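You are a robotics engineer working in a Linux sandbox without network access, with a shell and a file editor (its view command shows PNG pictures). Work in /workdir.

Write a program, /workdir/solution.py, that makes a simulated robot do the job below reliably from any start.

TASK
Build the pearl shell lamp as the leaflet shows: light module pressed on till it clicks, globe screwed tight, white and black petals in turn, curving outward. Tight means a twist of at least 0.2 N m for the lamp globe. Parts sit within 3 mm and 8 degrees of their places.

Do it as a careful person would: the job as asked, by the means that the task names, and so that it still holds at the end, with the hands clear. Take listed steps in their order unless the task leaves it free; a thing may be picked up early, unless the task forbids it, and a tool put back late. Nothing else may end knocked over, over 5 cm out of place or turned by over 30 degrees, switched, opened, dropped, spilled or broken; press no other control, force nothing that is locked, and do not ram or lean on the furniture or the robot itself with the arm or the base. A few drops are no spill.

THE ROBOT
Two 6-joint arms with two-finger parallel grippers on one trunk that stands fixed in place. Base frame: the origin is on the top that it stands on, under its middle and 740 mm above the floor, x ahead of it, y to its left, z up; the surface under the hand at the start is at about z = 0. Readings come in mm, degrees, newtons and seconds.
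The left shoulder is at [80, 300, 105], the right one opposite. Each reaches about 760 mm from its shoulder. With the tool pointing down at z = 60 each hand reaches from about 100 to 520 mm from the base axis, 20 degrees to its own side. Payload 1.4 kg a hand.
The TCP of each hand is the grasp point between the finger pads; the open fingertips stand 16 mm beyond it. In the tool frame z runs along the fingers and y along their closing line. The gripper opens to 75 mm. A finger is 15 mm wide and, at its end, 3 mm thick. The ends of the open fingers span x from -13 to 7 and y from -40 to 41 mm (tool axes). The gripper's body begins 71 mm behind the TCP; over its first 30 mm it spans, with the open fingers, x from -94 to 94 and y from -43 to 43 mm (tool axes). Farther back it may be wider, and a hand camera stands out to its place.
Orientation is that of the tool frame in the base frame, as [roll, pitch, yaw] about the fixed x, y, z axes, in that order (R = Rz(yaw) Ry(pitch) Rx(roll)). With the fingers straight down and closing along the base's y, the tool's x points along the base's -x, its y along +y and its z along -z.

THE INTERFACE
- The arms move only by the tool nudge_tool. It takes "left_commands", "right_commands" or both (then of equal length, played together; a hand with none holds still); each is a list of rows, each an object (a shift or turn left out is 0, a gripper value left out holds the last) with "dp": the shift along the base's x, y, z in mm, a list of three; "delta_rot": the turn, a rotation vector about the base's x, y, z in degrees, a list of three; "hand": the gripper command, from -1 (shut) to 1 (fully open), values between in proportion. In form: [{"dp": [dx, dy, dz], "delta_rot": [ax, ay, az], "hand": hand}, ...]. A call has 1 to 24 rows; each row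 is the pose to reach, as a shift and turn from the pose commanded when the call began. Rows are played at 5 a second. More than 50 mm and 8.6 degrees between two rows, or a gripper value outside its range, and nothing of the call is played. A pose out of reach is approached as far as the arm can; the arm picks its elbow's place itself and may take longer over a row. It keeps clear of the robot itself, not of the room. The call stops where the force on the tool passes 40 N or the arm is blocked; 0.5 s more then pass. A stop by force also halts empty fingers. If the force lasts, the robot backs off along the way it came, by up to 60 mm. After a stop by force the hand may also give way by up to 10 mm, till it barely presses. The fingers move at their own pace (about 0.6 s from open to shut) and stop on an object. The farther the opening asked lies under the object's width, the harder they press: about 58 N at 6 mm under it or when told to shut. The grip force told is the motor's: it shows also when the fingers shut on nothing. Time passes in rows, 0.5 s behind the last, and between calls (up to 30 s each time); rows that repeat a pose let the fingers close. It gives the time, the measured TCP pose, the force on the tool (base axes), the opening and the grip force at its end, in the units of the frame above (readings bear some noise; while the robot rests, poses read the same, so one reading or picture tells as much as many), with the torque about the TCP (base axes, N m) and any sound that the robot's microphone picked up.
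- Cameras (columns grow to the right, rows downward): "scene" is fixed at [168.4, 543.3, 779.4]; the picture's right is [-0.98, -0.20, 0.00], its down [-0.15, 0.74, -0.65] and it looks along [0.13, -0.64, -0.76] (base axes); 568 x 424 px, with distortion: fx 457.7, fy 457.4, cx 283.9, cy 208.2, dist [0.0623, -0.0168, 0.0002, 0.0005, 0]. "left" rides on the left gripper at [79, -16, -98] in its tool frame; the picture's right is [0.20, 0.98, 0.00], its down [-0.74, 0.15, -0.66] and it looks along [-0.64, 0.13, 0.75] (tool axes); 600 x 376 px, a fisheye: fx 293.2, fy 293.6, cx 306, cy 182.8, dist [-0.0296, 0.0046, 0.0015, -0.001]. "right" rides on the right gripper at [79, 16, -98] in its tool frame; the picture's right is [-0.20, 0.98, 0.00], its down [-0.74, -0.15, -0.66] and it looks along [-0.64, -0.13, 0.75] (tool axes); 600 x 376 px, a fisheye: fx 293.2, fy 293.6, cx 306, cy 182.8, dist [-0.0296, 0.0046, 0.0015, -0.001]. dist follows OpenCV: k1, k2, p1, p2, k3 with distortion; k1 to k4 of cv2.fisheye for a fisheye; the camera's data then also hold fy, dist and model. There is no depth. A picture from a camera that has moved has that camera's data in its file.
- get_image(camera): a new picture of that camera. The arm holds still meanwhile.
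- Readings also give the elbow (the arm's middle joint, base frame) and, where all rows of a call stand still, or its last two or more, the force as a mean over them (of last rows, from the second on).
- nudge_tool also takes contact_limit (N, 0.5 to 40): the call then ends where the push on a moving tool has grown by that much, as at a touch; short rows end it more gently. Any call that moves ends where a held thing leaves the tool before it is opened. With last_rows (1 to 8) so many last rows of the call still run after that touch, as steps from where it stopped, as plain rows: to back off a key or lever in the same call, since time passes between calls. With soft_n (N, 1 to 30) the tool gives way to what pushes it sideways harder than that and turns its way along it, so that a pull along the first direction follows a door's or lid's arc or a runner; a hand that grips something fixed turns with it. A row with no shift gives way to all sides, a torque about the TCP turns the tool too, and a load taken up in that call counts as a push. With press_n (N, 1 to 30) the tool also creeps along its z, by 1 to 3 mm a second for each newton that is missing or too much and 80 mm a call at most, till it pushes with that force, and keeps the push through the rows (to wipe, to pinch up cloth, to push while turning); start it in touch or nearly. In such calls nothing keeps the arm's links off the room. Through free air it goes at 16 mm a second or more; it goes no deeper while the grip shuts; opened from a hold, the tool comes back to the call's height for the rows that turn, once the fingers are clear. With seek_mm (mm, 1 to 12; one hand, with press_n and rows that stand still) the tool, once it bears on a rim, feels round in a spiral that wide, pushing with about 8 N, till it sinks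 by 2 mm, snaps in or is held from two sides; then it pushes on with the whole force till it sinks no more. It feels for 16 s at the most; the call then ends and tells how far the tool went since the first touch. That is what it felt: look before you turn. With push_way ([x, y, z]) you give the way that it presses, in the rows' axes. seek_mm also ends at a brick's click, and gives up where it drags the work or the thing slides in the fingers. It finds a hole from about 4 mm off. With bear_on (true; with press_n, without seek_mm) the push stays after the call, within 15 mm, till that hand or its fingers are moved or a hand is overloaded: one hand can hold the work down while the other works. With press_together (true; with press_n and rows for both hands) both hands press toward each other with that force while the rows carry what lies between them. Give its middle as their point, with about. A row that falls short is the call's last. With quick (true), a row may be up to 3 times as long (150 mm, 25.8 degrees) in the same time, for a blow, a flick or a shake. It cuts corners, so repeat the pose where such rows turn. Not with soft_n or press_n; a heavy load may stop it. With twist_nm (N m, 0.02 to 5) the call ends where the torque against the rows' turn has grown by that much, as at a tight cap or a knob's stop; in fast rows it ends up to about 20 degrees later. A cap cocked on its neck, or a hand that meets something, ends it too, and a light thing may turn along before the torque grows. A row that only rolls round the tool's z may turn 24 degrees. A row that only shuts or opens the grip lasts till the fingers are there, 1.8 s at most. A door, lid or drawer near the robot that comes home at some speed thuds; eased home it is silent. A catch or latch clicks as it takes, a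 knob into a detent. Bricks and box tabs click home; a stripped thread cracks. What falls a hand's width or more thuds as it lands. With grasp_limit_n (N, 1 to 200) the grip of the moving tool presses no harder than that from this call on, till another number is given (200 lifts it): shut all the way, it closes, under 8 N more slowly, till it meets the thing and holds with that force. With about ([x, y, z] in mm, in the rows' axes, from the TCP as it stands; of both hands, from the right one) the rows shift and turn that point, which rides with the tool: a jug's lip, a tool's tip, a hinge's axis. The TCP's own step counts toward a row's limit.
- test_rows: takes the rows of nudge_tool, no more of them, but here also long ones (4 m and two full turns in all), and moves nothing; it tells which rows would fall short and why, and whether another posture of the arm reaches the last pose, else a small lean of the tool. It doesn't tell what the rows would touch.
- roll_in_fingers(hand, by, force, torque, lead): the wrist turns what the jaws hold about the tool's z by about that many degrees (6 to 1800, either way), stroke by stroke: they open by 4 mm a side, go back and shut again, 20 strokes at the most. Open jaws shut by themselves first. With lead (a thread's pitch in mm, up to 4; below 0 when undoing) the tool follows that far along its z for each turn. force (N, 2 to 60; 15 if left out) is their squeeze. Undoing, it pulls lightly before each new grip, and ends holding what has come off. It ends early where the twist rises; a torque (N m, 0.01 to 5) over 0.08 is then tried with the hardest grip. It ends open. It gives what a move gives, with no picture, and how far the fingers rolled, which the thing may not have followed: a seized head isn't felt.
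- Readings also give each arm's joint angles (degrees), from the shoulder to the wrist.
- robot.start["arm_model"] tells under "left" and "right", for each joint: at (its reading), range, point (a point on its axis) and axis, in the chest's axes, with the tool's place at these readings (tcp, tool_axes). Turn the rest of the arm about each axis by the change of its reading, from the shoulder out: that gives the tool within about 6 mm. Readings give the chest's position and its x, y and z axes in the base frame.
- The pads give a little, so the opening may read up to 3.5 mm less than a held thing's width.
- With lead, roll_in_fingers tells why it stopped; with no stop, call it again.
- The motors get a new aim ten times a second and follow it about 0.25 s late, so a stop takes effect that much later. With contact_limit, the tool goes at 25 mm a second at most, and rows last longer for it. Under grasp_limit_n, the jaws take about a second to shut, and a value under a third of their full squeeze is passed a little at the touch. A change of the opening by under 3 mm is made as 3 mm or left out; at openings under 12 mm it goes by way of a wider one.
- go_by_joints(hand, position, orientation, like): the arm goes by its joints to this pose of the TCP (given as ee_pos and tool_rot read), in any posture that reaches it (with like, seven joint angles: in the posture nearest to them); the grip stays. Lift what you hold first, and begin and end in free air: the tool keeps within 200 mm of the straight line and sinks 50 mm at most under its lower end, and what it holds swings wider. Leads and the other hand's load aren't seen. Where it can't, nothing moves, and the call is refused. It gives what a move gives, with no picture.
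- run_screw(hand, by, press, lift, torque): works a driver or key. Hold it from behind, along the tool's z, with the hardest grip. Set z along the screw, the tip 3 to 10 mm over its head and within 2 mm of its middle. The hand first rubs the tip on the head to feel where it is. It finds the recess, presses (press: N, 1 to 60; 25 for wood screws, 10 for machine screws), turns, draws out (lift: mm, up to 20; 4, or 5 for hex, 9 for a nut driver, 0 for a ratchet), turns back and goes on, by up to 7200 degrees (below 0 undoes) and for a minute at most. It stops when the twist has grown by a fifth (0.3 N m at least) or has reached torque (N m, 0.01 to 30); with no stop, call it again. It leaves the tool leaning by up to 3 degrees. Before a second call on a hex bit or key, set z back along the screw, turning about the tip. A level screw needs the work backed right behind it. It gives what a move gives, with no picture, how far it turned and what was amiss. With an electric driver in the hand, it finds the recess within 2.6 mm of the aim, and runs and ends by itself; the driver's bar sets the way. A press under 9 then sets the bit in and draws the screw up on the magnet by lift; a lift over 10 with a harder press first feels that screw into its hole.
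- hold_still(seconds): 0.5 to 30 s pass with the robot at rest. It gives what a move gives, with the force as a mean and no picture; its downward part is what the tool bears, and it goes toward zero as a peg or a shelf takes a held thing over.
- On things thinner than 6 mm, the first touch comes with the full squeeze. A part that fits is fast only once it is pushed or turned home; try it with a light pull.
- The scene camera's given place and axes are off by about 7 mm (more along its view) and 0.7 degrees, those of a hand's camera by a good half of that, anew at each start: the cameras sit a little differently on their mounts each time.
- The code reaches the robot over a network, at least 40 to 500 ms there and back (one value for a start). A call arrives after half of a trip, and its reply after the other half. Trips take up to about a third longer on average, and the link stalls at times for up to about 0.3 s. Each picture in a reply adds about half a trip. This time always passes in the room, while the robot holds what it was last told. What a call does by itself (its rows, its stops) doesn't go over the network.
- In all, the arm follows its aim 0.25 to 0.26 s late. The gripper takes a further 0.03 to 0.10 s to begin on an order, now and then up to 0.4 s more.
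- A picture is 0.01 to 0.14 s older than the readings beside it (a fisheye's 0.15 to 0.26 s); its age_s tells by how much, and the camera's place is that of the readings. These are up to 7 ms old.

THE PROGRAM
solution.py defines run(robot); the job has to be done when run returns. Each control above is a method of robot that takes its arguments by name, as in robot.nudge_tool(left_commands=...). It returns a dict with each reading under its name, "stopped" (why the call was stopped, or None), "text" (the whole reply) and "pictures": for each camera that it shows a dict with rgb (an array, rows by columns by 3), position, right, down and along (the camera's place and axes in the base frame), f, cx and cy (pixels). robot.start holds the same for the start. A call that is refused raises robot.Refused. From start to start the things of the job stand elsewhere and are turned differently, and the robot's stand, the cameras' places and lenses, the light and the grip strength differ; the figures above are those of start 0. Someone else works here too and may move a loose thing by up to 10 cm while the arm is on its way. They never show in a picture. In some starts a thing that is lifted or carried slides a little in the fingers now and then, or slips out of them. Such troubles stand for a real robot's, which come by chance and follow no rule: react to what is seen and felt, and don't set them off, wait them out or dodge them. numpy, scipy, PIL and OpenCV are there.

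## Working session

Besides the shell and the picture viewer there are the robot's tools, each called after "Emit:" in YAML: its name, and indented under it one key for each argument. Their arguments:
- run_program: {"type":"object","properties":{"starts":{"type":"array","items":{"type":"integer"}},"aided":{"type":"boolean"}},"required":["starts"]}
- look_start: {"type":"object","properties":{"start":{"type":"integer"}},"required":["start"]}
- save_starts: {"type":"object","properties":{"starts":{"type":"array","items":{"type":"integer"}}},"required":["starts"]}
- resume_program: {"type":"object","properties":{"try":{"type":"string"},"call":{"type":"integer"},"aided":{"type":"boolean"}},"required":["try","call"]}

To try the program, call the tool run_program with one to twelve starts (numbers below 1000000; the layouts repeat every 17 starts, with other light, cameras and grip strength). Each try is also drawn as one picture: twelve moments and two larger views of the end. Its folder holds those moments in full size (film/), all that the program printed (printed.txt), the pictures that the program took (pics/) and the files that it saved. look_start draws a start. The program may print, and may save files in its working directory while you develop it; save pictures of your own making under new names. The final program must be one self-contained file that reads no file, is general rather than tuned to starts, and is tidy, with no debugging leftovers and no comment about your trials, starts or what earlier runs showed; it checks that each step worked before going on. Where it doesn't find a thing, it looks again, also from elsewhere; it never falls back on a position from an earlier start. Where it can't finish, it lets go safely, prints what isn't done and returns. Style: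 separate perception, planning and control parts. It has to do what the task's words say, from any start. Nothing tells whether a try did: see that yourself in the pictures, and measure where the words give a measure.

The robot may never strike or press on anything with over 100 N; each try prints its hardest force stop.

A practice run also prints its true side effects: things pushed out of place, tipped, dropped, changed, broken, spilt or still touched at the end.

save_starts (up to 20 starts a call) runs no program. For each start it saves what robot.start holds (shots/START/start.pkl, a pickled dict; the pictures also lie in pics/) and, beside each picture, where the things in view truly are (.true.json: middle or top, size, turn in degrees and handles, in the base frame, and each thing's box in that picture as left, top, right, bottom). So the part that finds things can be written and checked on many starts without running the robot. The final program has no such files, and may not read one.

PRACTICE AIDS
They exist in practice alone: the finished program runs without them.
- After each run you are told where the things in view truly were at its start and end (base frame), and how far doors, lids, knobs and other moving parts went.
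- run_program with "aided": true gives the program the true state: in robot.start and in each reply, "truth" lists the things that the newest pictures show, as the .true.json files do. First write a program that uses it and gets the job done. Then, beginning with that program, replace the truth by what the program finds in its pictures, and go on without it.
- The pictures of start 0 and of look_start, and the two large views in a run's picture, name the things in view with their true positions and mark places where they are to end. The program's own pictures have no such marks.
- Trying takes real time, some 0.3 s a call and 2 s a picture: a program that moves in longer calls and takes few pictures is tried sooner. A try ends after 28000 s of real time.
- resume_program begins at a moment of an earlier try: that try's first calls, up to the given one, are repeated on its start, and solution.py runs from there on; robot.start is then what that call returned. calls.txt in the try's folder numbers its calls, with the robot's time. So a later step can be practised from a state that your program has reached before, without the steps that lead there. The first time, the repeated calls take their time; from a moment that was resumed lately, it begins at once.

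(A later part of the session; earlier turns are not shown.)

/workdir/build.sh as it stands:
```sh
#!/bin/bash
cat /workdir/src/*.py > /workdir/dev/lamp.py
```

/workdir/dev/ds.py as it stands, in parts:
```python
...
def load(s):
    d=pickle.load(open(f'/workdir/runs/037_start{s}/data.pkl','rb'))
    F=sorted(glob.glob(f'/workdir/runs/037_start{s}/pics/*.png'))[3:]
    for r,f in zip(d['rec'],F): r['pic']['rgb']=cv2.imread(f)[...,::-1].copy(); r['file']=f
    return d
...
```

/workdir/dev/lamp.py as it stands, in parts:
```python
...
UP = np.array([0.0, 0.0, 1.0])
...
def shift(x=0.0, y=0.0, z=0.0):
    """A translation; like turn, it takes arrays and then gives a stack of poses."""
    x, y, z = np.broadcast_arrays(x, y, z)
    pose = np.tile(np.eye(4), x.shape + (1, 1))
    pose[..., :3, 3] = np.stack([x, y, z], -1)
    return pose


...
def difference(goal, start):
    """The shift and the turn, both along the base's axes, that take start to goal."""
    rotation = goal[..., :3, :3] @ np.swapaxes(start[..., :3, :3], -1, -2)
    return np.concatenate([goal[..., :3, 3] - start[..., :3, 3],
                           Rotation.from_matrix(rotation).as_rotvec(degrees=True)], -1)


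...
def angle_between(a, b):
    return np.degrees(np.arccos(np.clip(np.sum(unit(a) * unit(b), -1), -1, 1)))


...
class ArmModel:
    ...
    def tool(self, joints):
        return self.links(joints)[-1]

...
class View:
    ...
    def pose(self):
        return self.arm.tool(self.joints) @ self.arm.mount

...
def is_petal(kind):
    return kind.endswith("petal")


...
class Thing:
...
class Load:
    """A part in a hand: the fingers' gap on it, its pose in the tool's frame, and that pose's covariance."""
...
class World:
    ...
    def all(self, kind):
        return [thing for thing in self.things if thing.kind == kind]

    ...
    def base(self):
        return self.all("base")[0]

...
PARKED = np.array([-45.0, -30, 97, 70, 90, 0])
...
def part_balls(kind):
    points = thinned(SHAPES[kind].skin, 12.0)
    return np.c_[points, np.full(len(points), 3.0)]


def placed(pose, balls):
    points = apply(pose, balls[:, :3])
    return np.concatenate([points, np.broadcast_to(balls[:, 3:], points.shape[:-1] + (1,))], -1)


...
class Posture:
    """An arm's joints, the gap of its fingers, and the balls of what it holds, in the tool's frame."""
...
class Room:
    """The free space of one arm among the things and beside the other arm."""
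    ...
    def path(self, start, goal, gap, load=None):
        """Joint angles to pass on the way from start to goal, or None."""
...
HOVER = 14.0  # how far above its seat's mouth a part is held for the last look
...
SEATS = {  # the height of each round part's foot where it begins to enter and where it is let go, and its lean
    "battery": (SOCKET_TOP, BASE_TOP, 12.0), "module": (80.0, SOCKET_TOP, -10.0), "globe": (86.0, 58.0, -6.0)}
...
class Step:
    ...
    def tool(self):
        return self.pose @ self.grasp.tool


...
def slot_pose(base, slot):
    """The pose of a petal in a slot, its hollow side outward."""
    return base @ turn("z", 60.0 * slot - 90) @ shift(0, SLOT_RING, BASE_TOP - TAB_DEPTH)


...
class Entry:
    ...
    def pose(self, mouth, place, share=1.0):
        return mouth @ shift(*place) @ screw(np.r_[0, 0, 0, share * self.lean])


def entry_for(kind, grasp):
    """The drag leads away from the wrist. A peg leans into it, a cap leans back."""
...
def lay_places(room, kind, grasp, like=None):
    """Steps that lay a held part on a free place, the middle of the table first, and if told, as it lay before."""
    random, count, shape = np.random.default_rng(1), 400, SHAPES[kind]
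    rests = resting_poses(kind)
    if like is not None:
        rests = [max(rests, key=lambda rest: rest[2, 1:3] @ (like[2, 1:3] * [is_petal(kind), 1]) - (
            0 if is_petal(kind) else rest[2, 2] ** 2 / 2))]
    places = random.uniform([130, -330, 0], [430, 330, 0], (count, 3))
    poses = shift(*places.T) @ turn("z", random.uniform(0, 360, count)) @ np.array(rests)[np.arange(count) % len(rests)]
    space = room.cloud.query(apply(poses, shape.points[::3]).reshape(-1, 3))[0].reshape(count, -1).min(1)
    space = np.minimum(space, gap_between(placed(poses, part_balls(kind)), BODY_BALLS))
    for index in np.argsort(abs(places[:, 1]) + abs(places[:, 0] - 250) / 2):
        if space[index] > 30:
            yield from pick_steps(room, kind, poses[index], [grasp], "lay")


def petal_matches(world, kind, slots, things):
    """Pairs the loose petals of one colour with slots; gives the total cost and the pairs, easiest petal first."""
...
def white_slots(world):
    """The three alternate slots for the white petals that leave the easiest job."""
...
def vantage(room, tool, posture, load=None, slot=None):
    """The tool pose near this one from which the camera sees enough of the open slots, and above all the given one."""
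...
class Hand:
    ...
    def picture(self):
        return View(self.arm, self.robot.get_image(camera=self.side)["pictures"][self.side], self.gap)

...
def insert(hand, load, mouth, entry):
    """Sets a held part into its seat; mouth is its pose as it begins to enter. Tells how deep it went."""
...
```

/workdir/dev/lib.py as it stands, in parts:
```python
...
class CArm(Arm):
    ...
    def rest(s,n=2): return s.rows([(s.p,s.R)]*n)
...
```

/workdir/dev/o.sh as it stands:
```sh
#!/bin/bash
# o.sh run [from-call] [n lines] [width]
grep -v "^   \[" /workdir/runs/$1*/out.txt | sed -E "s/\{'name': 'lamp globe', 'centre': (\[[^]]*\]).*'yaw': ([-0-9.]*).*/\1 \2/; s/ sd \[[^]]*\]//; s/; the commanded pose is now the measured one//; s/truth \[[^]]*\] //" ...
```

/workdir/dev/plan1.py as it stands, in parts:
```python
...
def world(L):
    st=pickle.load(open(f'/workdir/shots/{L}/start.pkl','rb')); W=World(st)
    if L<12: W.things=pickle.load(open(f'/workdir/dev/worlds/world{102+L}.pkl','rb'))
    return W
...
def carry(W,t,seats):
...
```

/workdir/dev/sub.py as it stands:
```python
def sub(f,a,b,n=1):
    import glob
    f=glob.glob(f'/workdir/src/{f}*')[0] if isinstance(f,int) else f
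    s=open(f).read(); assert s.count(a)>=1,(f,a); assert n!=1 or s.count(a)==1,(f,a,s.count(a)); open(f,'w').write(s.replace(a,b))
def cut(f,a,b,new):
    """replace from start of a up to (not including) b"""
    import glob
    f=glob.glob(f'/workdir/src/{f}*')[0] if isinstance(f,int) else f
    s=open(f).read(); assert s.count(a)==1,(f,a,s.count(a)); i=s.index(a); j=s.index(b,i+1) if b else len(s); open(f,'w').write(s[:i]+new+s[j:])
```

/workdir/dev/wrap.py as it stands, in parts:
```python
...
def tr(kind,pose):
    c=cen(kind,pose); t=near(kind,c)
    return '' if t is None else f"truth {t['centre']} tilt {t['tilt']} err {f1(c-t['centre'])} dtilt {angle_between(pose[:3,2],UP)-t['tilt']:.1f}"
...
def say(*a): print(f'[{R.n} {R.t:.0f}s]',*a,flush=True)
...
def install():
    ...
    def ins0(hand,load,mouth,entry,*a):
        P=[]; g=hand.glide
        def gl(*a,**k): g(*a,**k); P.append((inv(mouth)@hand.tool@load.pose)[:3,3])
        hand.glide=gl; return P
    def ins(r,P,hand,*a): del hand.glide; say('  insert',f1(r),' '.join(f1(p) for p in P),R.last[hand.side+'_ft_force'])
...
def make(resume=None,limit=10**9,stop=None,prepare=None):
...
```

```bash
cd /workdir; export OMP_NUM_THREADS=1 OPENBLAS_NUM_THREADS=1; cat > /tmp/e3.py <<'E'
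import sys; sys.path.insert(0,'/workdir/dev')
from sub import *
cut(35,"        rests = [max(rests, key","    places = random.uniform([130",'''        axis = 1 if is_petal(kind) else 2
        rests = [min(rests, key=lambda rest: abs(rest[2, axis] - like[2, axis]))]
''')
E
python /tmp/e3.py; ./build.sh; cd dev; python -m pyflakes lamp.py 2>&1 | head; cat > plan4.py <<'E'
from plan1 import *
for L in map(int,sys.argv[1:]):
    W=world(L); B=W.base.pose; print(L,B[:2,3])
    def van(k,s,slot=None):
        e=entry_for(k,s.grasp); load=Load(k,s.grasp.width,inv(s.grasp.tool)); tool=e.pose(s.pose,e.landing+(e.depth+HOVER)*UP)@s.grasp.tool
        t0=time.time(); v=vantage(Room(W,s.side,W.things),tool,Posture(PARKED,load.width,placed(load.pose,part_balls(k))),load,slot); print('      vantage',difference(v,tool)[:3],'%.1f'%(time.time()-t0), 'down',angle_between(tool[:3,2],-UP).round())
    for k in ('battery','module','globe'):
        seat=B@shift(z=SEATS[k][1]); s=carry(W,W.all(k)[0],[(seat,0)]); van(k,s); W.things.append(Thing(k,seat,seat=inv(B)@seat))
    ws=white_slots(W)
    for k in ('white petal','black petal'):
        for _ in range(3):
            sl=[i for i in W.open_slots if (i in ws)==(k[0]=='w')]
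            t,i=petal_matches(W,k,sl,W.things)[1][0]; seat=slot_pose(B,i); s=carry(W,t,[(seat,0)])
            if s is not None: van(k,s,i)
            W.things.append(Thing(k,seat,seat=inv(B)@seat))
E
(python plan4.py 0 7 > /tmp/a.txt 2>&1 &) ; python plan4.py 6 8; sleep 5; cat /tmp/a.txt
```

```text
python3.13: No module named pyflakes
6 [419.   17.1]
   batte ['pick l 4.7', 'fit l 2.6'] 0.4s
      vantage [0. 0. 0.] 0.0 down 18.0
   modul ['pick l 3.9', 'fit l 2.1'] 0.8s
      vantage [0. 0. 0.] 0.0 down 25.0
   globe ['pick l 5.4', 'fit l 3.2'] 0.7s
      vantage [-1.5 -8.  38.3] 0.1 down 66.0
   white ['pick l 6.7', 'pass r 5.3', 'fit r 1.1'] 1.7s
      vantage [-30.4  -6.2  12.1] 0.1 down 15.0
   white ['pick r 6.2', 'pass l 4.7', 'fit l 1.1'] 1.1s
      vantage [-25.8  17.3  12.1] 0.1 down 15.0
   white ['pick l 11.5', 'pass r 9.2', 'fit r 2.3'] 0.6s
      vantage [  9.5 -30.2   4.4] 0.1 down 54.0
   black ['pick r 6.1', 'pass l 4.7', 'fit l 1.1'] 0.7s
      vantage [ 0.  0. 20.] 0.1 down 15.0
   black ['pick r 8.0', 'pass l 5.6', 'fit l 1.4'] 1.1s
      vantage [ 0.  0. 20.] 0.0 down 26.0
   black ['pick r 28.5', 'lay r 23.3', 'pick l 8.0', 'pass r 5.8', 'fit r 1.3'] 7.4s
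      vantage [ 0.  0. 20.] 0.1 down 26.0
8 [392.5 248. ]
   batte ['pick l 4.5', 'fit l 1.9'] 0.3s
      vantage [0. 0. 0.] 0.0 down 3.0
   modul ['pick l 2.6', 'fit l 1.4'] 0.8s
      vantage [0. 0. 0.] 0.0 down 10.0
   globe ['pick l 6.5', 'fit l 4.4'] 0.6s
      vantage [ 2.2  2.2 39.8] 0.1 down 81.0
   white ['pick l 8.6', 'pass r 7.5', 'fit r 2.1'] 0.6s
      vantage [-23.2 -21.6   4.4] 0.1 down 54.0
   white ['pick l 22.5', 'lay l 19.4', 'pick r 9.4', 'pass l 7.2', 'fit l 2.5'] 6.8s
      vantage [ 3.3 26.6  2.5] 0.1 down 40.0
   white ['pick l 20.2', 'pass r 14.8', 'fit r 8.1'] 0.6s
      vantage [0. 0. 0.] 0.1 down 54.0
   black ['pick r 6.6', 'pass l 5.1', 'fit l 1.1'] 1.4s
      vantage [-18.2 -16.2  14.4] 0.1 down 15.0
   black ['pick r 6.7', 'pass l 4.8', 'fit l 1.2'] 0.6s
      vantage [18.8  6.3 22.7] 0.1 down 15.0
   black ['pick l 20.9', 'pass r 18.1', 'fit r 9.9'] 0.7s
      vantage [0. 0. 0.] 0.1 down 69.0
0 [ 367.5 -104.8]
   batte ['pick r 6.1', 'fit r 3.4'] 0.6s
      vantage [0. 0. 0.] 0.0 down 33.0
   modul ['pick r 2.7', 'fit r 1.6'] 0.8s
      vantage [0. 0. 0.] 0.0 down 10.0
   globe ['pick r 6.8', 'fit r 4.9'] 0.6s
      vantage [ 6.1 -3.8 89.4] 0.1 down 81.0
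   white ['pick r 6.7', 'pass l 5.3', 'fit l 1.3'] 1.4s
      vantage [18.3 -3.2  7.5] 0.1 down 26.0
   white ['pick l 7.2', 'pass r 5.6', 'fit r 1.4'] 0.6s
      vantage [15.3 10.5  7.5] 0.1 down 26.0
   white ['pick l 7.4', 'pass r 5.4', 'fit r 1.2'] 1.0s
      vantage [-23.6  -6.2  14.5] 0.1 down 15.0
   black ['pick r 9.9', 'pass l 5.2', 'fit l 1.2'] 0.9s
      vantage [-30.5   5.6  12.2] 0.1 down 14.0
   black ['pick r 22.0', 'pass l 15.6', 'fit l 8.3'] 0.7s
      vantage [0. 0. 0.] 0.1 down 54.0
   black ['pick r 13.4', 'pass l 8.0', 'fit l 2.2'] 0.6s
      vantage [ 8.8 30.5  4.4] 0.1 down 54.0
7 [163.1  23.2]
   batte ['pick r 4.6', 'fit r 2.5'] 0.4s
      vantage [0. 0. 0.] 0.0 down 18.0
   modul ['pick l 2.5', 'fit l 1.3'] 0.9s
      vantage [0. 0. 0.] 0.0 down 10.0
   globe ['pick l 5.4', 'fit l 3.2'] 0.5s
      vantage [-15.6  21.2   1.7] 0.1 down 66.0
   white ['pick r 6.5', 'pass l 4.8', 'fit l 1.0'] 1.5s
      vantage [-22.6  21.3  12.1] 0.1 down 15.0
   white ['pick l 7.2', 'pass r 5.4', 'fit r 1.6'] 0.8s
      vantage [  3.6 -50.    8.4] 0.1 down 15.0
   white ['pick l 9.6', 'pass r 7.0', 'fit r 2.2'] 0.7s
      vantage [ -4.6 -28.8   6.9] 0.1 down 26.0
   black ['pick r 9.4', 'pass l 7.8', 'fit l 2.0'] 0.7s
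      vantage [-13.7  23.    2.5] 0.0 down 40.0
   black ['pick r 7.7', 'pass l 5.3', 'fit l 1.2'] 0.4s
      vantage [ 13.7 -14.3  22.7] 0.1 down 15.0
   black ['pick l 14.5', 'pass r 5.6', 'fit r 1.3'] 0.7s
      vantage [19.3  4.7 17.3] 0.1 down 15.0
```

```bash
cd /workdir; python - <<'E'
import sys; sys.path.insert(0,'/workdir/dev')
from sub import *
sub('/workdir/dev/wrap.py',"        P=[]; g=hand.glide\n","        P=[]; g=hand.glide\n        if is_petal(load.kind): hand.picture(); say('  hoverpic',tr(load.kind,hand.tool@load.pose))\n")
E
cat > solution.py <<'E'
import sys; sys.path.insert(0,'/workdir/dev'); import wrap; run=wrap.make(limit=1000)
E
```

```text
(no output)
```

Emit:
run_program:
  starts: [136,138,139,142,143,144,149,150]
  aided: true

```text
start 136: the program ran to its end; ended at 242 s after 129 calls; force stops 0; side effects: lamp globe is still touched; picture: runs/045_start136/film.png
truly, at the start (base frame, mm): lamp base middle [367.0, -104.0, 31.0], turned 72.0 degrees; lamp battery middle [443.0, 154.0, 20.0], turned 60.0 degrees; white shell petal middle [363.0, 251.0, 10.0], turned -106.0 degrees; white shell petal middle [109.0, -126.0, 10.0], turned -64.0 degrees; white shell petal middle [218.0, -172.0, 10.0], turned 132.0 degrees; black shell petal middle [319.0, -391.0, 10.0], turned -175.0 degrees; black shell petal middle [340.0, -273.0, 16.0], turned 16.0 degrees; black shell petal middle [311.0, -527.0, 2.0], turned -172.0 degrees; light module middle [174.0, -485.0, 12.0], turned 45.0 degrees; lamp globe middle [180.0, -343.0, 29.0], turned 123.0 degrees; leaflet middle [657.0, -65.0, 133.0], turned -95.0 degrees; polished half shell middle [670.0, -550.0, 6.0], turned -90.0 degrees
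truly, at the end (base frame, mm): lamp base middle [367.0, -104.0, 31.0], turned 72.0 degrees; white shell petal middle [363.0, 251.0, 10.0], turned -106.0 degrees; white shell petal middle [109.0, -126.0, 10.0], turned -64.0 degrees; white shell petal middle [218.0, -172.0, 10.0], turned 132.0 degrees; black shell petal middle [319.0, -391.0, 10.0], turned -175.0 degrees; black shell petal middle [340.0, -273.0, 16.0], turned 16.0 degrees; black shell petal middle [311.0, -527.0, 2.0], turned -172.0 degrees; light module middle [367.0, -104.0, 74.0], turned 55.0 degrees; lamp globe middle [131.0, -307.0, 29.0], turned -158.0 degrees
23 troubles; ng the globe, screwing the globe tight, fitting white petal 1, fitting white petal 2, fitting white petal 3, fitting black petal 1, fitting black petal 2, fitting black petal 3 | [129 242s] END cpu 28

start 138: the program ran to its end; ended at 1154 s after 681 calls; force stops 0; side effects: petal white1 is still touched; picture: runs/045_start138/film.png
truly, at the start (base frame, mm): lamp base middle [170.0, -78.0, 31.0], turned 109.0 degrees; lamp battery middle [288.0, 86.0, 20.0], turned -152.0 degrees; white shell petal middle [157.0, 103.0, 10.0], turned -142.0 degrees; white shell petal middle [420.0, 133.0, 15.0], turned -103.0 degrees; white shell petal middle [431.0, 244.0, 10.0], turned -157.0 degrees; black shell petal middle [363.0, -466.0, 16.0], turned 180.0 degrees; black shell petal middle [213.0, -324.0, 10.0], turned 155.0 degrees; black shell petal middle [482.0, -205.0, 10.0], turned 71.0 degrees; light module middle [411.0, -174.0, 12.0], turned 37.0 degrees; lamp globe middle [341.0, -69.0, 29.0], turned 88.0 degrees; leaflet middle [597.0, 82.0, 133.0], turned -86.0 degrees; polished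 half shell middle [670.0, -450.0, 6.0], turned -90.0 degrees; polished half shell middle [610.0, -600.0, 6.0], turned -20.0 degrees
truly, at the end (base frame, mm): lamp base middle [179.0, -26.0, 31.0], turned 108.0 degrees; white shell petal middle [227.0, 488.0, 263.0], turned 53.0 degrees; white shell petal middle [420.0, 133.0, 15.0], turned -103.0 degrees; white shell petal middle [431.0, 244.0, 10.0], turned -157.0 degrees; black shell petal middle [363.0, -466.0, 16.0], turned 180.0 degrees; black shell petal middle [213.0, -324.0, 10.0], turned 155.0 degrees; black shell petal middle [482.0, -205.0, 10.0], turned 71.0 degrees; lamp globe middle [179.0, -26.0, 83.0], turned 51.0 degrees
/workdir/dev/lamp.py:473: RuntimeWarning: invalid value encountered in divide
  marks.append(np.array([np.sum(weight * columns), np.sum(weight * rows)]) / weight.sum()
23 troubles; Not done: fitting white petal 1, fitting white petal 2, fitting white petal 3, fitting black petal 1, fitting black petal 2, fitting black petal 3 | [681 1154s] END cpu 43

start 139: the program ran to its end; ended at 1374 s after 758 calls; force stops 1, the hardest at 40 N; side effects: petal white3 is still touched; picture: runs/045_start139/film.png
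truly, at the start (base frame, mm): lamp base middle [376.0, -18.0, 31.0], turned 4.0 degrees; lamp battery middle [275.0, 309.0, 20.0], turned -56.0 degrees; white shell petal middle [173.0, 113.0, 10.0], turned 23.0 degrees; white shell petal middle [325.0, 158.0, 10.0], turned 136.0 degrees; white shell petal middle [448.0, 161.0, 10.0], turned -171.0 degrees; black shell petal middle [547.0, -194.0, 10.0], turned -87.0 degrees; black shell petal middle [208.0, -101.0, 10.0], turned -85.0 degrees; black shell petal middle [93.0, -99.0, 10.0], turned 96.0 degrees; light module middle [565.0, -113.0, 12.0], turned -103.0 degrees; lamp globe middle [241.0, -251.0, 29.0], turned -159.0 degrees; leaflet middle [634.0, 198.0, 133.0], turned -83.0 degrees; polished half shell middle [670.0, -350.0, 6.0], turned -90.0 degrees; polished half shell middle [610.0, -500.0, 6.0], turned -20.0 degrees
truly, at the end (base frame, mm): lamp base middle [377.0, -17.0, 31.0], turned 5.0 degrees; white shell petal middle [409.0, 51.0, 74.0], turned -25.0 degrees; white shell petal middle [302.0, -23.0, 74.0], turned 95.0 degrees; white shell petal middle [212.0, -466.0, 246.0], turned 134.0 degrees; black shell petal middle [547.0, -194.0, 10.0], turned -87.0 degrees; black shell petal middle [208.0, -101.0, 10.0], turned -85.0 degrees; black shell petal middle [93.0, -99.0, 10.0], turned 96.0 degrees; lamp globe middle [377.0, -17.0, 83.0], turned 45.0 degrees
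23 troubles; Not done: fitting white petal 2, fitting white petal 3, fitting black petal 1, fitting black petal 2, fitting black petal 3 | [758 1374s] END cpu 63

start 142: the program ran to its end; ended at 644 s after 311 calls; force stops 0; side effects: petal white1 is still touched; picture: runs/045_start142/film.png
truly, at the start (base frame, mm): lamp base middle [417.0, 17.0, 31.0], turned -11.0 degrees; lamp battery middle [496.0, 235.0, 20.0], turned -177.0 degrees; white shell petal middle [272.0, 51.0, 10.0], turned 145.0 degrees; white shell petal middle [280.0, 396.0, 10.0], turned 78.0 degrees; white shell petal middle [115.0, -17.0, 10.0], turned -120.0 degrees; black shell petal middle [351.0, -267.0, 16.0], turned 96.0 degrees; black shell petal middle [313.0, -446.0, 10.0], turned 14.0 degrees; black shell petal middle [296.0, -278.0, 10.0], turned -48.0 degrees; light module middle [72.0, -132.0, 12.0], turned 130.0 degrees; lamp globe middle [231.0, -76.0, 29.0], turned 98.0 degrees; leaflet middle [650.0, 80.0, 133.0], turned -95.0 degrees; polished half shell middle [670.0, -450.0, 6.0], turned -90.0 degrees; polished half shell middle [610.0, -600.0, 6.0], turned -20.0 degrees
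truly, at the end (base frame, mm): lamp base middle [417.0, 17.0, 31.0], turned -11.0 degrees; white shell petal middle [225.0, -484.0, 266.0], turned 129.0 degrees; white shell petal middle [280.0, 396.0, 10.0], turned 78.0 degrees; black shell petal middle [351.0, -267.0, 16.0], turned 96.0 degrees; black shell petal middle [313.0, -446.0, 10.0], turned 14.0 degrees; black shell petal middle [296.0, -278.0, 10.0], turned -48.0 degrees; lamp globe middle [417.0, 17.0, 83.0], turned 85.0 degrees
23 troubles; Not done: fitting white petal 1, fitting white petal 2, fitting white petal 3, fitting black petal 1, fitting black petal 2, fitting black petal 3 | [311 644s] END cpu 46

start 143: the program ran to its end; ended at 1087 s after 624 calls; force stops 0; side effects: none; picture: runs/045_start143/film.png
truly, at the start (base frame, mm): lamp base middle [160.0, 23.0, 31.0], turned -81.0 degrees; lamp battery middle [504.0, -32.0, 20.0], turned 177.0 degrees; white shell petal middle [466.0, 162.0, 10.0], turned 104.0 degrees; white shell petal middle [462.0, 302.0, 10.0], turned 4.0 degrees; white shell petal middle [337.0, -2.0, 10.0], turned 28.0 degrees; black shell petal middle [322.0, -127.0, 10.0], turned -170.0 degrees; black shell petal middle [433.0, -186.0, 10.0], turned -121.0 degrees; black shell petal middle [515.0, -443.0, 10.0], turned 92.0 degrees; light module middle [321.0, 120.0, 12.0], turned -67.0 degrees; lamp globe middle [479.0, 51.0, 29.0], turned 112.0 degrees; leaflet middle [658.0, 116.0, 133.0], turned -86.0 degrees; polished half shell middle [670.0, -400.0, 6.0], turned -90.0 degrees; polished half shell middle [610.0, -550.0, 6.0], turned -20.0 degrees
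truly, at the end (base frame, mm): lamp base middle [241.0, -31.0, 31.0], turned -74.0 degrees; white shell petal middle [189.0, -85.0, 74.0], turned 136.0 degrees; white shell petal middle [314.0, -50.0, 74.0], turned -104.0 degrees; white shell petal middle [352.0, 8.0, 10.0], turned 50.0 degrees; black shell petal middle [317.0, -162.0, 10.0], turned 169.0 degrees; black shell petal middle [433.0, -186.0, 10.0], turned -121.0 degrees; black shell petal middle [515.0, -443.0, 10.0], turned 92.0 degrees; lamp globe middle [241.0, -31.0, 83.0], turned 70.0 degrees
38 troubles; Not done: fitting white petal 2, fitting white petal 3, fitting black petal 1, fitting black petal 2, fitting black petal 3 | [624 1087s] END cpu 101

start 144: the program ran to its end; ended at 1244 s after 634 calls; force stops 0; side effects: petal white1 is still touched; picture: runs/045_start144/film.png
truly, at the start (base frame, mm): lamp base middle [390.0, 248.0, 31.0], turned 105.0 degrees; lamp battery middle [147.0, 341.0, 20.0], turned 97.0 degrees; white shell petal middle [182.0, 490.0, 10.0], turned -16.0 degrees; white shell petal middle [352.0, 467.0, 16.0], turned -73.0 degrees; white shell petal middle [326.0, 391.0, 10.0], turned -93.0 degrees; black shell petal middle [480.0, -91.0, 10.0], turned -46.0 degrees; black shell petal middle [453.0, 40.0, 10.0], turned 47.0 degrees; black shell petal middle [255.0, -27.0, 10.0], turned -33.0 degrees; light module middle [77.0, 84.0, 12.0], turned 75.0 degrees; lamp globe middle [191.0, 158.0, 29.0], turned -133.0 degrees; leaflet middle [616.0, 333.0, 133.0], turned -89.0 degrees; polished half shell middle [610.0, -300.0, 6.0], turned -20.0 degrees; polished half shell middle [670.0, -150.0, 6.0], turned -90.0 degrees
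truly, at the end (base frame, mm): lamp base middle [390.0, 248.0, 31.0], turned 105.0 degrees; white shell petal middle [202.0, -450.0, 254.0], turned 137.0 degrees; white shell petal middle [352.0, 467.0, 16.0], turned -73.0 degrees; white shell petal middle [326.0, 391.0, 10.0], turned -93.0 degrees; black shell petal middle [480.0, -91.0, 10.0], turned -46.0 degrees; black shell petal middle [453.0, 40.0, 10.0], turned 47.0 degrees; black shell petal middle [255.0, -27.0, 10.0], turned -33.0 degrees; lamp globe middle [390.0, 248.0, 83.0], turned -117.0 degrees
31 troubles; Not done: fitting white petal 1, fitting white petal 2, fitting white petal 3, fitting black petal 1, fitting black petal 2, fitting black petal 3 | [634 1244s] END cpu 50

start 149: the program ran to its end; ended at 404 s after 204 calls; force stops 0; side effects: none; picture: runs/045_start149/film.png
truly, at the start (base frame, mm): lamp base middle [305.0, 54.0, 31.0], turned 174.0 degrees; lamp battery middle [284.0, 215.0, 20.0], turned 153.0 degrees; white shell petal middle [224.0, 383.0, 10.0], turned -22.0 degrees; white shell petal middle [424.0, 452.0, 10.0], turned -48.0 degrees; white shell petal middle [402.0, 309.0, 10.0], turned 171.0 degrees; black shell petal middle [461.0, -212.0, 10.0], turned 29.0 degrees; black shell petal middle [319.0, -314.0, 10.0], turned -163.0 degrees; black shell petal middle [317.0, -126.0, 10.0], turned -12.0 degrees; light module middle [199.0, -139.0, 12.0], turned 4.0 degrees; lamp globe middle [127.0, 92.0, 29.0], turned 127.0 degrees; leaflet middle [632.0, 174.0, 133.0], turned -86.0 degrees; polished half shell middle [670.0, -350.0, 6.0], turned -90.0 degrees; polished half shell middle [610.0, -500.0, 6.0], turned -20.0 degrees
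truly, at the end (base frame, mm): lamp base middle [305.0, 54.0, 31.0], turned 174.0 degrees; white shell petal middle [224.0, 383.0, 10.0], turned -22.0 degrees; white shell petal middle [424.0, 452.0, 10.0], turned -48.0 degrees; white shell petal middle [402.0, 309.0, 10.0], turned 171.0 degrees; black shell petal middle [461.0, -212.0, 10.0], turned 29.0 degrees; black shell petal middle [319.0, -314.0, 10.0], turned -163.0 degrees; black shell petal middle [317.0, -126.0, 10.0], turned -12.0 degrees; light module middle [305.0, 54.0, 74.0], turned 37.0 degrees; lamp globe middle [170.0, -11.0, 39.0], turned 176.0 degrees
22 troubles; ng the globe, screwing the globe tight, fitting white petal 1, fitting white petal 2, fitting white petal 3, fitting black petal 1, fitting black petal 2, fitting black petal 3 | [204 404s] END cpu 39

start 150: the program ran to its end; ended at 1111 s after 475 calls; force stops 0; side effects: petal white1 is still touched; picture: runs/045_start150/film.png
truly, at the start (base frame, mm): lamp base middle [377.0, -178.0, 31.0], turned 82.0 degrees; lamp battery middle [212.0, 132.0, 20.0], turned 53.0 degrees; white shell petal middle [219.0, -105.0, 10.0], turned 29.0 degrees; white shell petal middle [133.0, -64.0, 10.0], turned -13.0 degrees; white shell petal middle [422.0, 20.0, 10.0], turned 174.0 degrees; black shell petal middle [309.0, -513.0, 10.0], turned 29.0 degrees; black shell petal middle [417.0, -481.0, 10.0], turned 151.0 degrees; black shell petal middle [202.0, -332.0, 10.0], turned -76.0 degrees; light module middle [249.0, 45.0, 12.0], turned 29.0 degrees; lamp globe middle [185.0, -214.0, 29.0], turned 43.0 degrees; leaflet middle [618.0, 63.0, 133.0], turned -83.0 degrees; polished half shell middle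 [670.0, -550.0, 6.0], turned -90.0 degrees
truly, at the end (base frame, mm): lamp base middle [376.0, -177.0, 31.0], turned 82.0 degrees; white shell petal middle [208.0, 475.0, 260.0], turned 45.0 degrees; white shell petal middle [134.0, -50.0, 10.0], turned -13.0 degrees; white shell petal middle [422.0, 20.0, 10.0], turned 174.0 degrees; black shell petal middle [309.0, -513.0, 10.0], turned 29.0 degrees; black shell petal middle [417.0, -481.0, 10.0], turned 151.0 degrees; black shell petal middle [202.0, -332.0, 10.0], turned -76.0 degrees; lamp globe middle [376.0, -177.0, 83.0], turned -153.0 degrees
23 troubles; Not done: fitting white petal 1, fitting white petal 2, fitting white petal 3, fitting black petal 1, fitting black petal 2, fitting black petal 3 | [475 1110s] END cpu 50
```

```bash
cd /workdir; for s in 136 138 139 142 143 144 149 150; do echo == $s; grep "Trying" runs/045_start$s/out.txt | cut -c15-100 | sed -E 's/row [0-9]+/row/' | sort | uniq -c; done; dev/o.sh 045_start136 110 14 200;  dev/o.sh 045_start149 110 28 200
```

```text
== 136
     23 no way to take the globe.
== 138
      1 no place to lay the white petal.
     22 the white petal has not gone in well.
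== 139
      1 no place to lay the white petal.
      1 the left arm stopped: stopped in row (left hand): the force on the tool passed its l
     20 the white petal has not gone in well.
      1 the white petal is not in its seat.
== 142
      1 no place to lay the white petal.
     21 no way on for the white petal.
      1 the white petal has not gone in well.
== 143
     24 no way to take the white petal.
      2 the lamp had to be looked for.
      1 the lamp has moved.
      1 the right arm stopped: stopped in row (right hand): the held thing left the tool; t
      9 the white petal has not gone in well.
      1 the white petal is not in its seat.
== 144
      1 no place to lay the white petal.
     30 the lamp had to be looked for.
== 149
     18 no way on for the globe.
      4 the lamp had to be looked for.
== 150
      1 no place to lay the white petal.
     21 the lamp had to be looked for.
      1 the right arm stopped: stopped in row (right hand): the held thing left the tool; th
[112 199s]   clicked True
[112 199s] PICK globe right cost 7.1 w 56.5 open 75.0 gc 0.5 at [ 180.9 -346.2 29.1] down 15.
[116 205s] search globe [ 180.9 -346.2 29.1]
Trying again: no way to take the globe.
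Not done: fitting the globe, screwing the globe tight, fitting white petal 1, fitting white petal 2, fitting white petal 3, fitting black petal 1, fitting black petal 2, fitting black petal 3
[129 242s] END cpu 28
[114 209s]   clicked True
[114 209s] PICK globe left cost 6.2 w 56.5 open 75.0 gc 0.5 at [127.1 90.2 29.1] down 15.
[119 217s]   take tilt 90 err [-1.2 -1.4 3.2] dtilt 1.7
[122 224s]   gap 57.6 slip [-0.8 -0. 0.8 -0. -0.2 -0. ]
[124 226s]   load own True 8 seen 0.81 q 0.71 step [-0.7 0.1 -0.5 0.1 -0.3 -0. ] tilt 90 err [-1.1 -0.6 3.5] dtilt 1.1
[124 226s] FIT left cost 4.0 [302.5 53.8 58. ] down 74.9
[124 226s]   vantage [-1.1 -3. 39.7]
[127 234s]   load own True 8 seen 0.75 q 0.69 step [-0.1 0.2 -0.2 0.3 0.6 -0. ] tilt 6 err [3.2 0.1 3.2] dtilt -1.4
[127 234s]   lamp False slots 1 seen 0.17 m 0.60 
[131 246s]   lamp True slots 4 seen 0.84 m 0.89 tilt 0 err [-3.1 -2. -0.8] dtilt 0.9
Trying again: the lamp had to be looked for.
[132 247s] FIT left cost 3.9 [301.4 51.9 58. ] down 75.5
[133 252s]   vantage [-0.9 -2.8 39.8]
[136 258s]   load own True 1 seen 0.76 q 0.71 step [ 2.4 0.1 -0.4 0.2 0.5 -0. ] tilt 7 err [ 3.4 -0.2 2.7] dtilt -2.0
[136 258s]   lamp False slots 1 seen 0.17 m 0.57 
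[140 270s]   lamp True slots 4 seen 0.84 m 0.89 tilt 0 err [-2. -2.4 -1. ] dtilt 0.9
Trying again: the lamp had to be looked for.
[141 271s] FIT left cost 4.4 [302.5 51.6 58. ] down 76.
[142 276s]   vantage [ 0. 0. 20.]
[145 282s]   load own True 8 seen 0.78 q 0.74 step [ 0.5 -0.1 -0.4 -0. 0.5 0. ] tilt 7 err [ 2.9 -1.2 1.5] dtilt -2.1
[145 282s]   lamp False slots 1 seen 0.21 m 0.60 
[149 293s]   lamp True slots 4 seen 0.83 m 0.89 tilt 0 err [-2.2 -2.5 -1.2] dtilt 0.9
Trying again: the lamp had to be looked for.
[150 295s] FIT left cost 5.1 [302.3 51.5 58. ] down 76.5
[154 306s]   load own True 8 seen 0.78 q 0.65 step [ 4. 0. -1. 0. -0.5 0.1] tilt 8 err [ 2.9 -0.4 2.3] dtilt -1.8
[154 306s]   lamp False slots 0 seen 0.22 m 0.61 
[158 317s]   lamp True slots 4 seen 0.84 m 0.90 tilt 0 err [-2.2 -2.4 -1.1] dtilt 0.8
Trying again: the lamp had to be looked for.
```

```bash
cd /workdir; dev/o.sh 045_start139 140 75 330
```

```text
[146 274s]   insert 25.2 [-3.3 -0.6 5.1] [-2.4 2.5 4.7] [-2.1 0. 7.3] [-2.4 -0.3 0.4] [-2.4 -0.4 -1.3] [-1.2 0.5 -3.8] [-0.8 0.6 -6.8] [ -1.7 1.2 -12.4] [ -2. -0.1 -18.7] [ -2.9 -0.5 -23.6] [ -2.1 -0.5 -24.4] [ -1.4 -0.3 -25.2] [-0.8, -1.7, 4.5]
[150 279s]   lamp True slots 4 seen 0.56 m 0.87 tilt 0 err [-1.7 -2.9 1.6] dtilt 1.0
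[150 279s]   fitted globe [-3.8 1. -0.7 1.2 4.2 0. ] seen 1.00 m 0.55 tilt 0 err [ 0.3 -1.2 0. ] dtilt 0.0
[150 279s] SCREW
[153 288s]   vantage [ 1.4 -19.3 -5.2]
[156 294s]   lamp True slots 4 seen 0.58 m 0.90 tilt 0 err [-0.1 0.5 -1.1] dtilt 1.0
[166 318s]   stroke 25 tilt 16 [1. 0.] twist [[-0.27, 0.2, 0.06]] [None]
[173 338s]   stroke 25 tilt 16 [1. 0.] twist [[-0.16, 0.08, 0.11]] [None]
[180 357s]   stroke 25 tilt 16 [1. 0.] twist [[-0.29, 0.47, 0.1]] [None]
[187 376s]   stroke 25 tilt 16 [1. 0.] twist [[-0.35, 0.5, 0.09]] [None]
[194 396s]   stroke 25 tilt 16 [1. 0.] twist [[0.12, -0.13, 0.11]] [None]
[201 415s]   stroke 25 tilt 16 [1. 0.] twist [[-0.1, 0.02, 0.08]] [None]
[208 434s]   stroke 25 tilt 16 [1. 0.] twist [[-0.24, 0.41, 0.11]] [None]
[214 449s]   stroke 25 tilt 16 [0.5 1. ] twist [[-0.2, 0.06, -0.13]] ['stopped in row 14 (right hand): the torque grew by the amount asked']
[220 458s]   stroke 5 tilt 16 [0. 1.] twist [[-0.05, 0.02, 0.0]] ['stopped in row 4 (right hand): the torque grew by the amount asked']
[222 460s]   lamp True slots 3 seen 0.46 m 0.87 tilt 0 err [-0. -0.3 -0.9] dtilt 0.5
[222 460s]   fitted globe [-5.9 -1.9 -0.4 -1.7 6.7 0.3] seen 1.00 m 0.61 tilt 0 err [-0.5 0.9 0. ] dtilt 0.0
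[222 460s]   tight True
[222 460s] PICK white petal right cost 6.6 w 15.0 open 34.0 gc 0.0 at [174.6 112.4 11.6] down 18.6
[228 481s]   take tilt 108 err [-0.2 -1.3 2.7] dtilt -1.0
[231 488s]   gap 15.6 slip [ 1. -0. 0.5 0. -0.1 0. ]
[233 490s]   load own True 1 seen 0.58 q 0.76 step [ 0.2 -0.2 -2. -0.7 -0.2 0.3] tilt 107 err [-0.5 -0.9 4.1] dtilt -1.1
[233 490s] PASS cost 5.2 [369. -69.4 131.1]
[237 498s]   load own True 1 seen 0.57 q 1.00 step [-0.2 0.9 0.6 1.2 0.2 -0.5] tilt 77 err [3.1 0.5 1.3] dtilt -1.7
[242 509s]   take tilt 77 err [ 0.9 -0.7 2.9] dtilt 0.5
[245 515s]   gap 3.8 slip [-0.4 0. 0.8 0. -0.2 -0. ]
[249 519s]   load other True 1 seen 0.72 q 0.94 step [ 0.6 -1.5 -0.7 -0.8 -0.9 0.4] tilt 75 err [ 1.3 -1. 2.4] dtilt 1.5
[250 519s]   load own True 8 seen 0.64 q 0.58 step [ 4.3 -3.4 -0.3 -2.3 -3.1 1.4] tilt 75 err [ 2.9 -2. 0.5] dtilt -2.3
[251 523s] FIT left cost 1.1 [401.2 37.1 26. ] down 26.8
[256 532s]   load own True 8 seen 0.65 q 0.59 step [-0.6 -0.1 1. -0.6 0.6 0.4] tilt 16 err [ 0.9 -1.5 -2.7] dtilt 0.2
[256 532s]   lamp True slots 3 seen 0.39 m 0.92 tilt 0 err [-1.5 -3.1 -1. ] dtilt 0.8
[257 532s]   hoverpic tilt 16 err [-0.5 -1.7 -2.3] dtilt 0.2
[266 549s]   insert 15.5 [2.2 3.9 7.1] [1.9 2.8 5.8] [ 1.5 2.6 -0.6] [ 2.3 -0.9 -2.1] [ 1.7 -1.6 -2.5] [ 0.8 -1.9 -3.2] [ 0.3 -2. -3.1] [ 2. 1.3 -8.4] [ 2. 1.9 -15.5] [2.2, -1.3, 2.4]
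[270 555s]   lamp True slots 1 seen 0.46 m 0.81 tilt 0 err [ 0.3 -1.7 -1.3] dtilt 0.4
[270 555s]   fitted white petal False seen 0.84 m 0.38 tilt 4 err [-1.8 -5. 1. ] dtilt -4.0
[274 561s]   lamp True slots 2 seen 0.67 m 0.85 tilt 0 err [-0. -1.5 -0.9] dtilt 0.5
[274 561s]   fitted white petal False seen 0.82 m 0.46 tilt 4 err [-1.8 -5. 1. ] dtilt -4.0
[278 568s]   lamp True slots 1 seen 0.27 m 0.81 tilt 0 err [ 0.1 -0.8 -0.4] dtilt 0.1
[278 568s]   fitted white petal False seen 0.65 m 0.47 tilt 4 err [-1.8 -5. 1. ] dtilt -4.0
[283 580s]   lamp True slots 2 seen 0.46 m 0.80 tilt 0 err [-0.3 -0.9 -1.6] dtilt 0.5
[283 580s]   fitted white petal False seen 0.74 m 0.45 tilt 4 err [-1.8 -5. 1. ] dtilt -4.0
[288 590s]   lamp True slots 3 seen 0.66 m 0.86 tilt 0 err [ 2.7 -1.2 -0.1] dtilt 0.4
[288 590s]   fitted white petal False seen 0.88 m 0.40 tilt 4 err [-1.8 -5. 1. ] dtilt -4.0
Trying again: the white petal is not in its seat.
[288 590s] search white petal [406.3 45.4 75. ]
[303 623s] PICK white petal left cost 6.0 w 15.0 open 34.0 gc 0.2 at [327. 160. 11.4] down 4.3
[312 645s]   take tilt 108 err [ 0.9 -0.1 2.1] dtilt -0.5
[315 652s]   gap 15.6 slip [ 0.6 0. 0.4 -0. 0.1 -0. ]
[317 654s]   load own True 1 seen 0.52 q 1.00 step [ 0.1 1. -1.2 0.1 0.3 0.1] tilt 108 err [ 1.3 -1.2 2.3] dtilt -0.8
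[317 654s] PASS cost 4.4 [367.5 129. 152.1]
[321 663s]   load own True 8 seen 0.51 q 0.60 step [ 0. -1.2 -0.9 5.6 0.6 -0.3] tilt 77 err [ 5.1 -3.4 -1.8] dtilt 2.0
[325 672s]   take tilt 77 err [ 4.9 -2.2 -1.7] dtilt 2.0
[328 677s]   gap 3.4 slip [-0.8 -0. 0.5 0. -0.4 0. ]
[332 682s]   load other True 1 seen 0.72 q 0.79 step [-0.3 -0.1 0.5 -0.2 -0.1 0.2] tilt 78 err [2.5 0.2 2.5] dtilt 1.5
[333 682s]   load own True 1 seen 0.63 q 0.76 step [ 2.5 -4.6 0.4 -3.4 -0.6 1.7] tilt 78 err [ 4.2 -0.5 2.3] dtilt -0.5
[334 686s] FIT right cost 1.0 [314.2 -25.4 26. ] down 24.5
[334 686s]   vantage [ 0. 0. 20.]
[338 692s]   load own True 1 seen 0.61 q 0.77 step [-0.4 0.1 0.8 -0. 0.1 0.1] tilt 16 err [ 1.1 -1.6 0.5] dtilt 0.7
[338 692s]   lamp True slots 4 seen 0.55 m 0.90 tilt 0 err [ 1.3 -1.1 -1.3] dtilt 1.2
[340 694s]   hoverpic tilt 17 err [ 2.4 -0.6 1. ] dtilt 0.5
[357 726s]   insert 13.6 [2.5 2.2 7.9] [1.7 2.6 1.6] [ 2.5 -2. 1.1] [ 2.1 -2.7 0.6] [ 1.4 -2.9 0.5] [ 0.6 -2.8 0.3] [-0.1 -2.8 0.4] [-2.8 -2.7 0.4] [-3.4 -2.3 0.7] [-4.8 -2. 0.4] [-4.8 -1.9 0.7] [-5.1 -1.8 0.4] [-1. -2.1 -0.9] [ 0.6 -0.7 -6.2] [ 1.5 0.1 -11.1] [ 0.7 -0.8 -13.3] [ 0.1 -1. -13.6] [-1.5, -2.6, 4.3]
[361 731s]   lamp True slots 3 seen 0.57 m 0.92 tilt 0 err [ 1.6 -0.1 0.1] dtilt 0.6
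[361 731s]   fitted white petal [-0.6 -0.5 -0.7 -2.8 0.6 -3.4] seen 0.82 m 0.55 tilt 4 err [ 2.4 -0.9 1. ] dtilt -4.0
[361 731s] PICK white petal left cost 7.1 w 15.0 open 34.0 gc 0.4 at [448.9 162.6 10.6] down 18.1
[369 748s]   take tilt 108 err [-1. -1.8 -1.9] dtilt -2.2
Trying again: the left arm stopped: stopped in row 9 (left hand): the force on the tool passed its limit at 40 N (the readings are from after the stop).
[370 751s] search white petal [447. 159.3 8.5]
[376 760s] PICK white petal left cost 7.3 w 15.0 open 34.0 gc 0.2 at [447.9 162.6 11. ] down 3.6
[382 770s]   take tilt 108 err [-0.8 -2.1 -1.2] dtilt 0.4
[385 777s]   gap 15.6 slip [-1. 0. -1.6 -0. -0.6 -0. ]
[387 779s]   load own True 1 seen 0.53 q 1.00 step [ 0. -1.1 0.7 -0.8 0.3 0.1] tilt 108 err [-0. -0.7 -1.1] dtilt -0.8
[387 779s] PASS cost 5.2 [307.1 64.9 154. ]
[390 785s]   load own True 1 seen 0.53 q 1.00 step [-0.1 -0.7 -0.2 -0.3 0.1 0.1] tilt 95 err [ 1.2 -0.7 2.3] dtilt -1.3
[396 798s]   take tilt 95 err [1.2 0.2 2.5] dtilt -1.3
[399 803s]   gap 3.4 slip [-0.1 0. -0.3 -0. -0.1 0. ]
```

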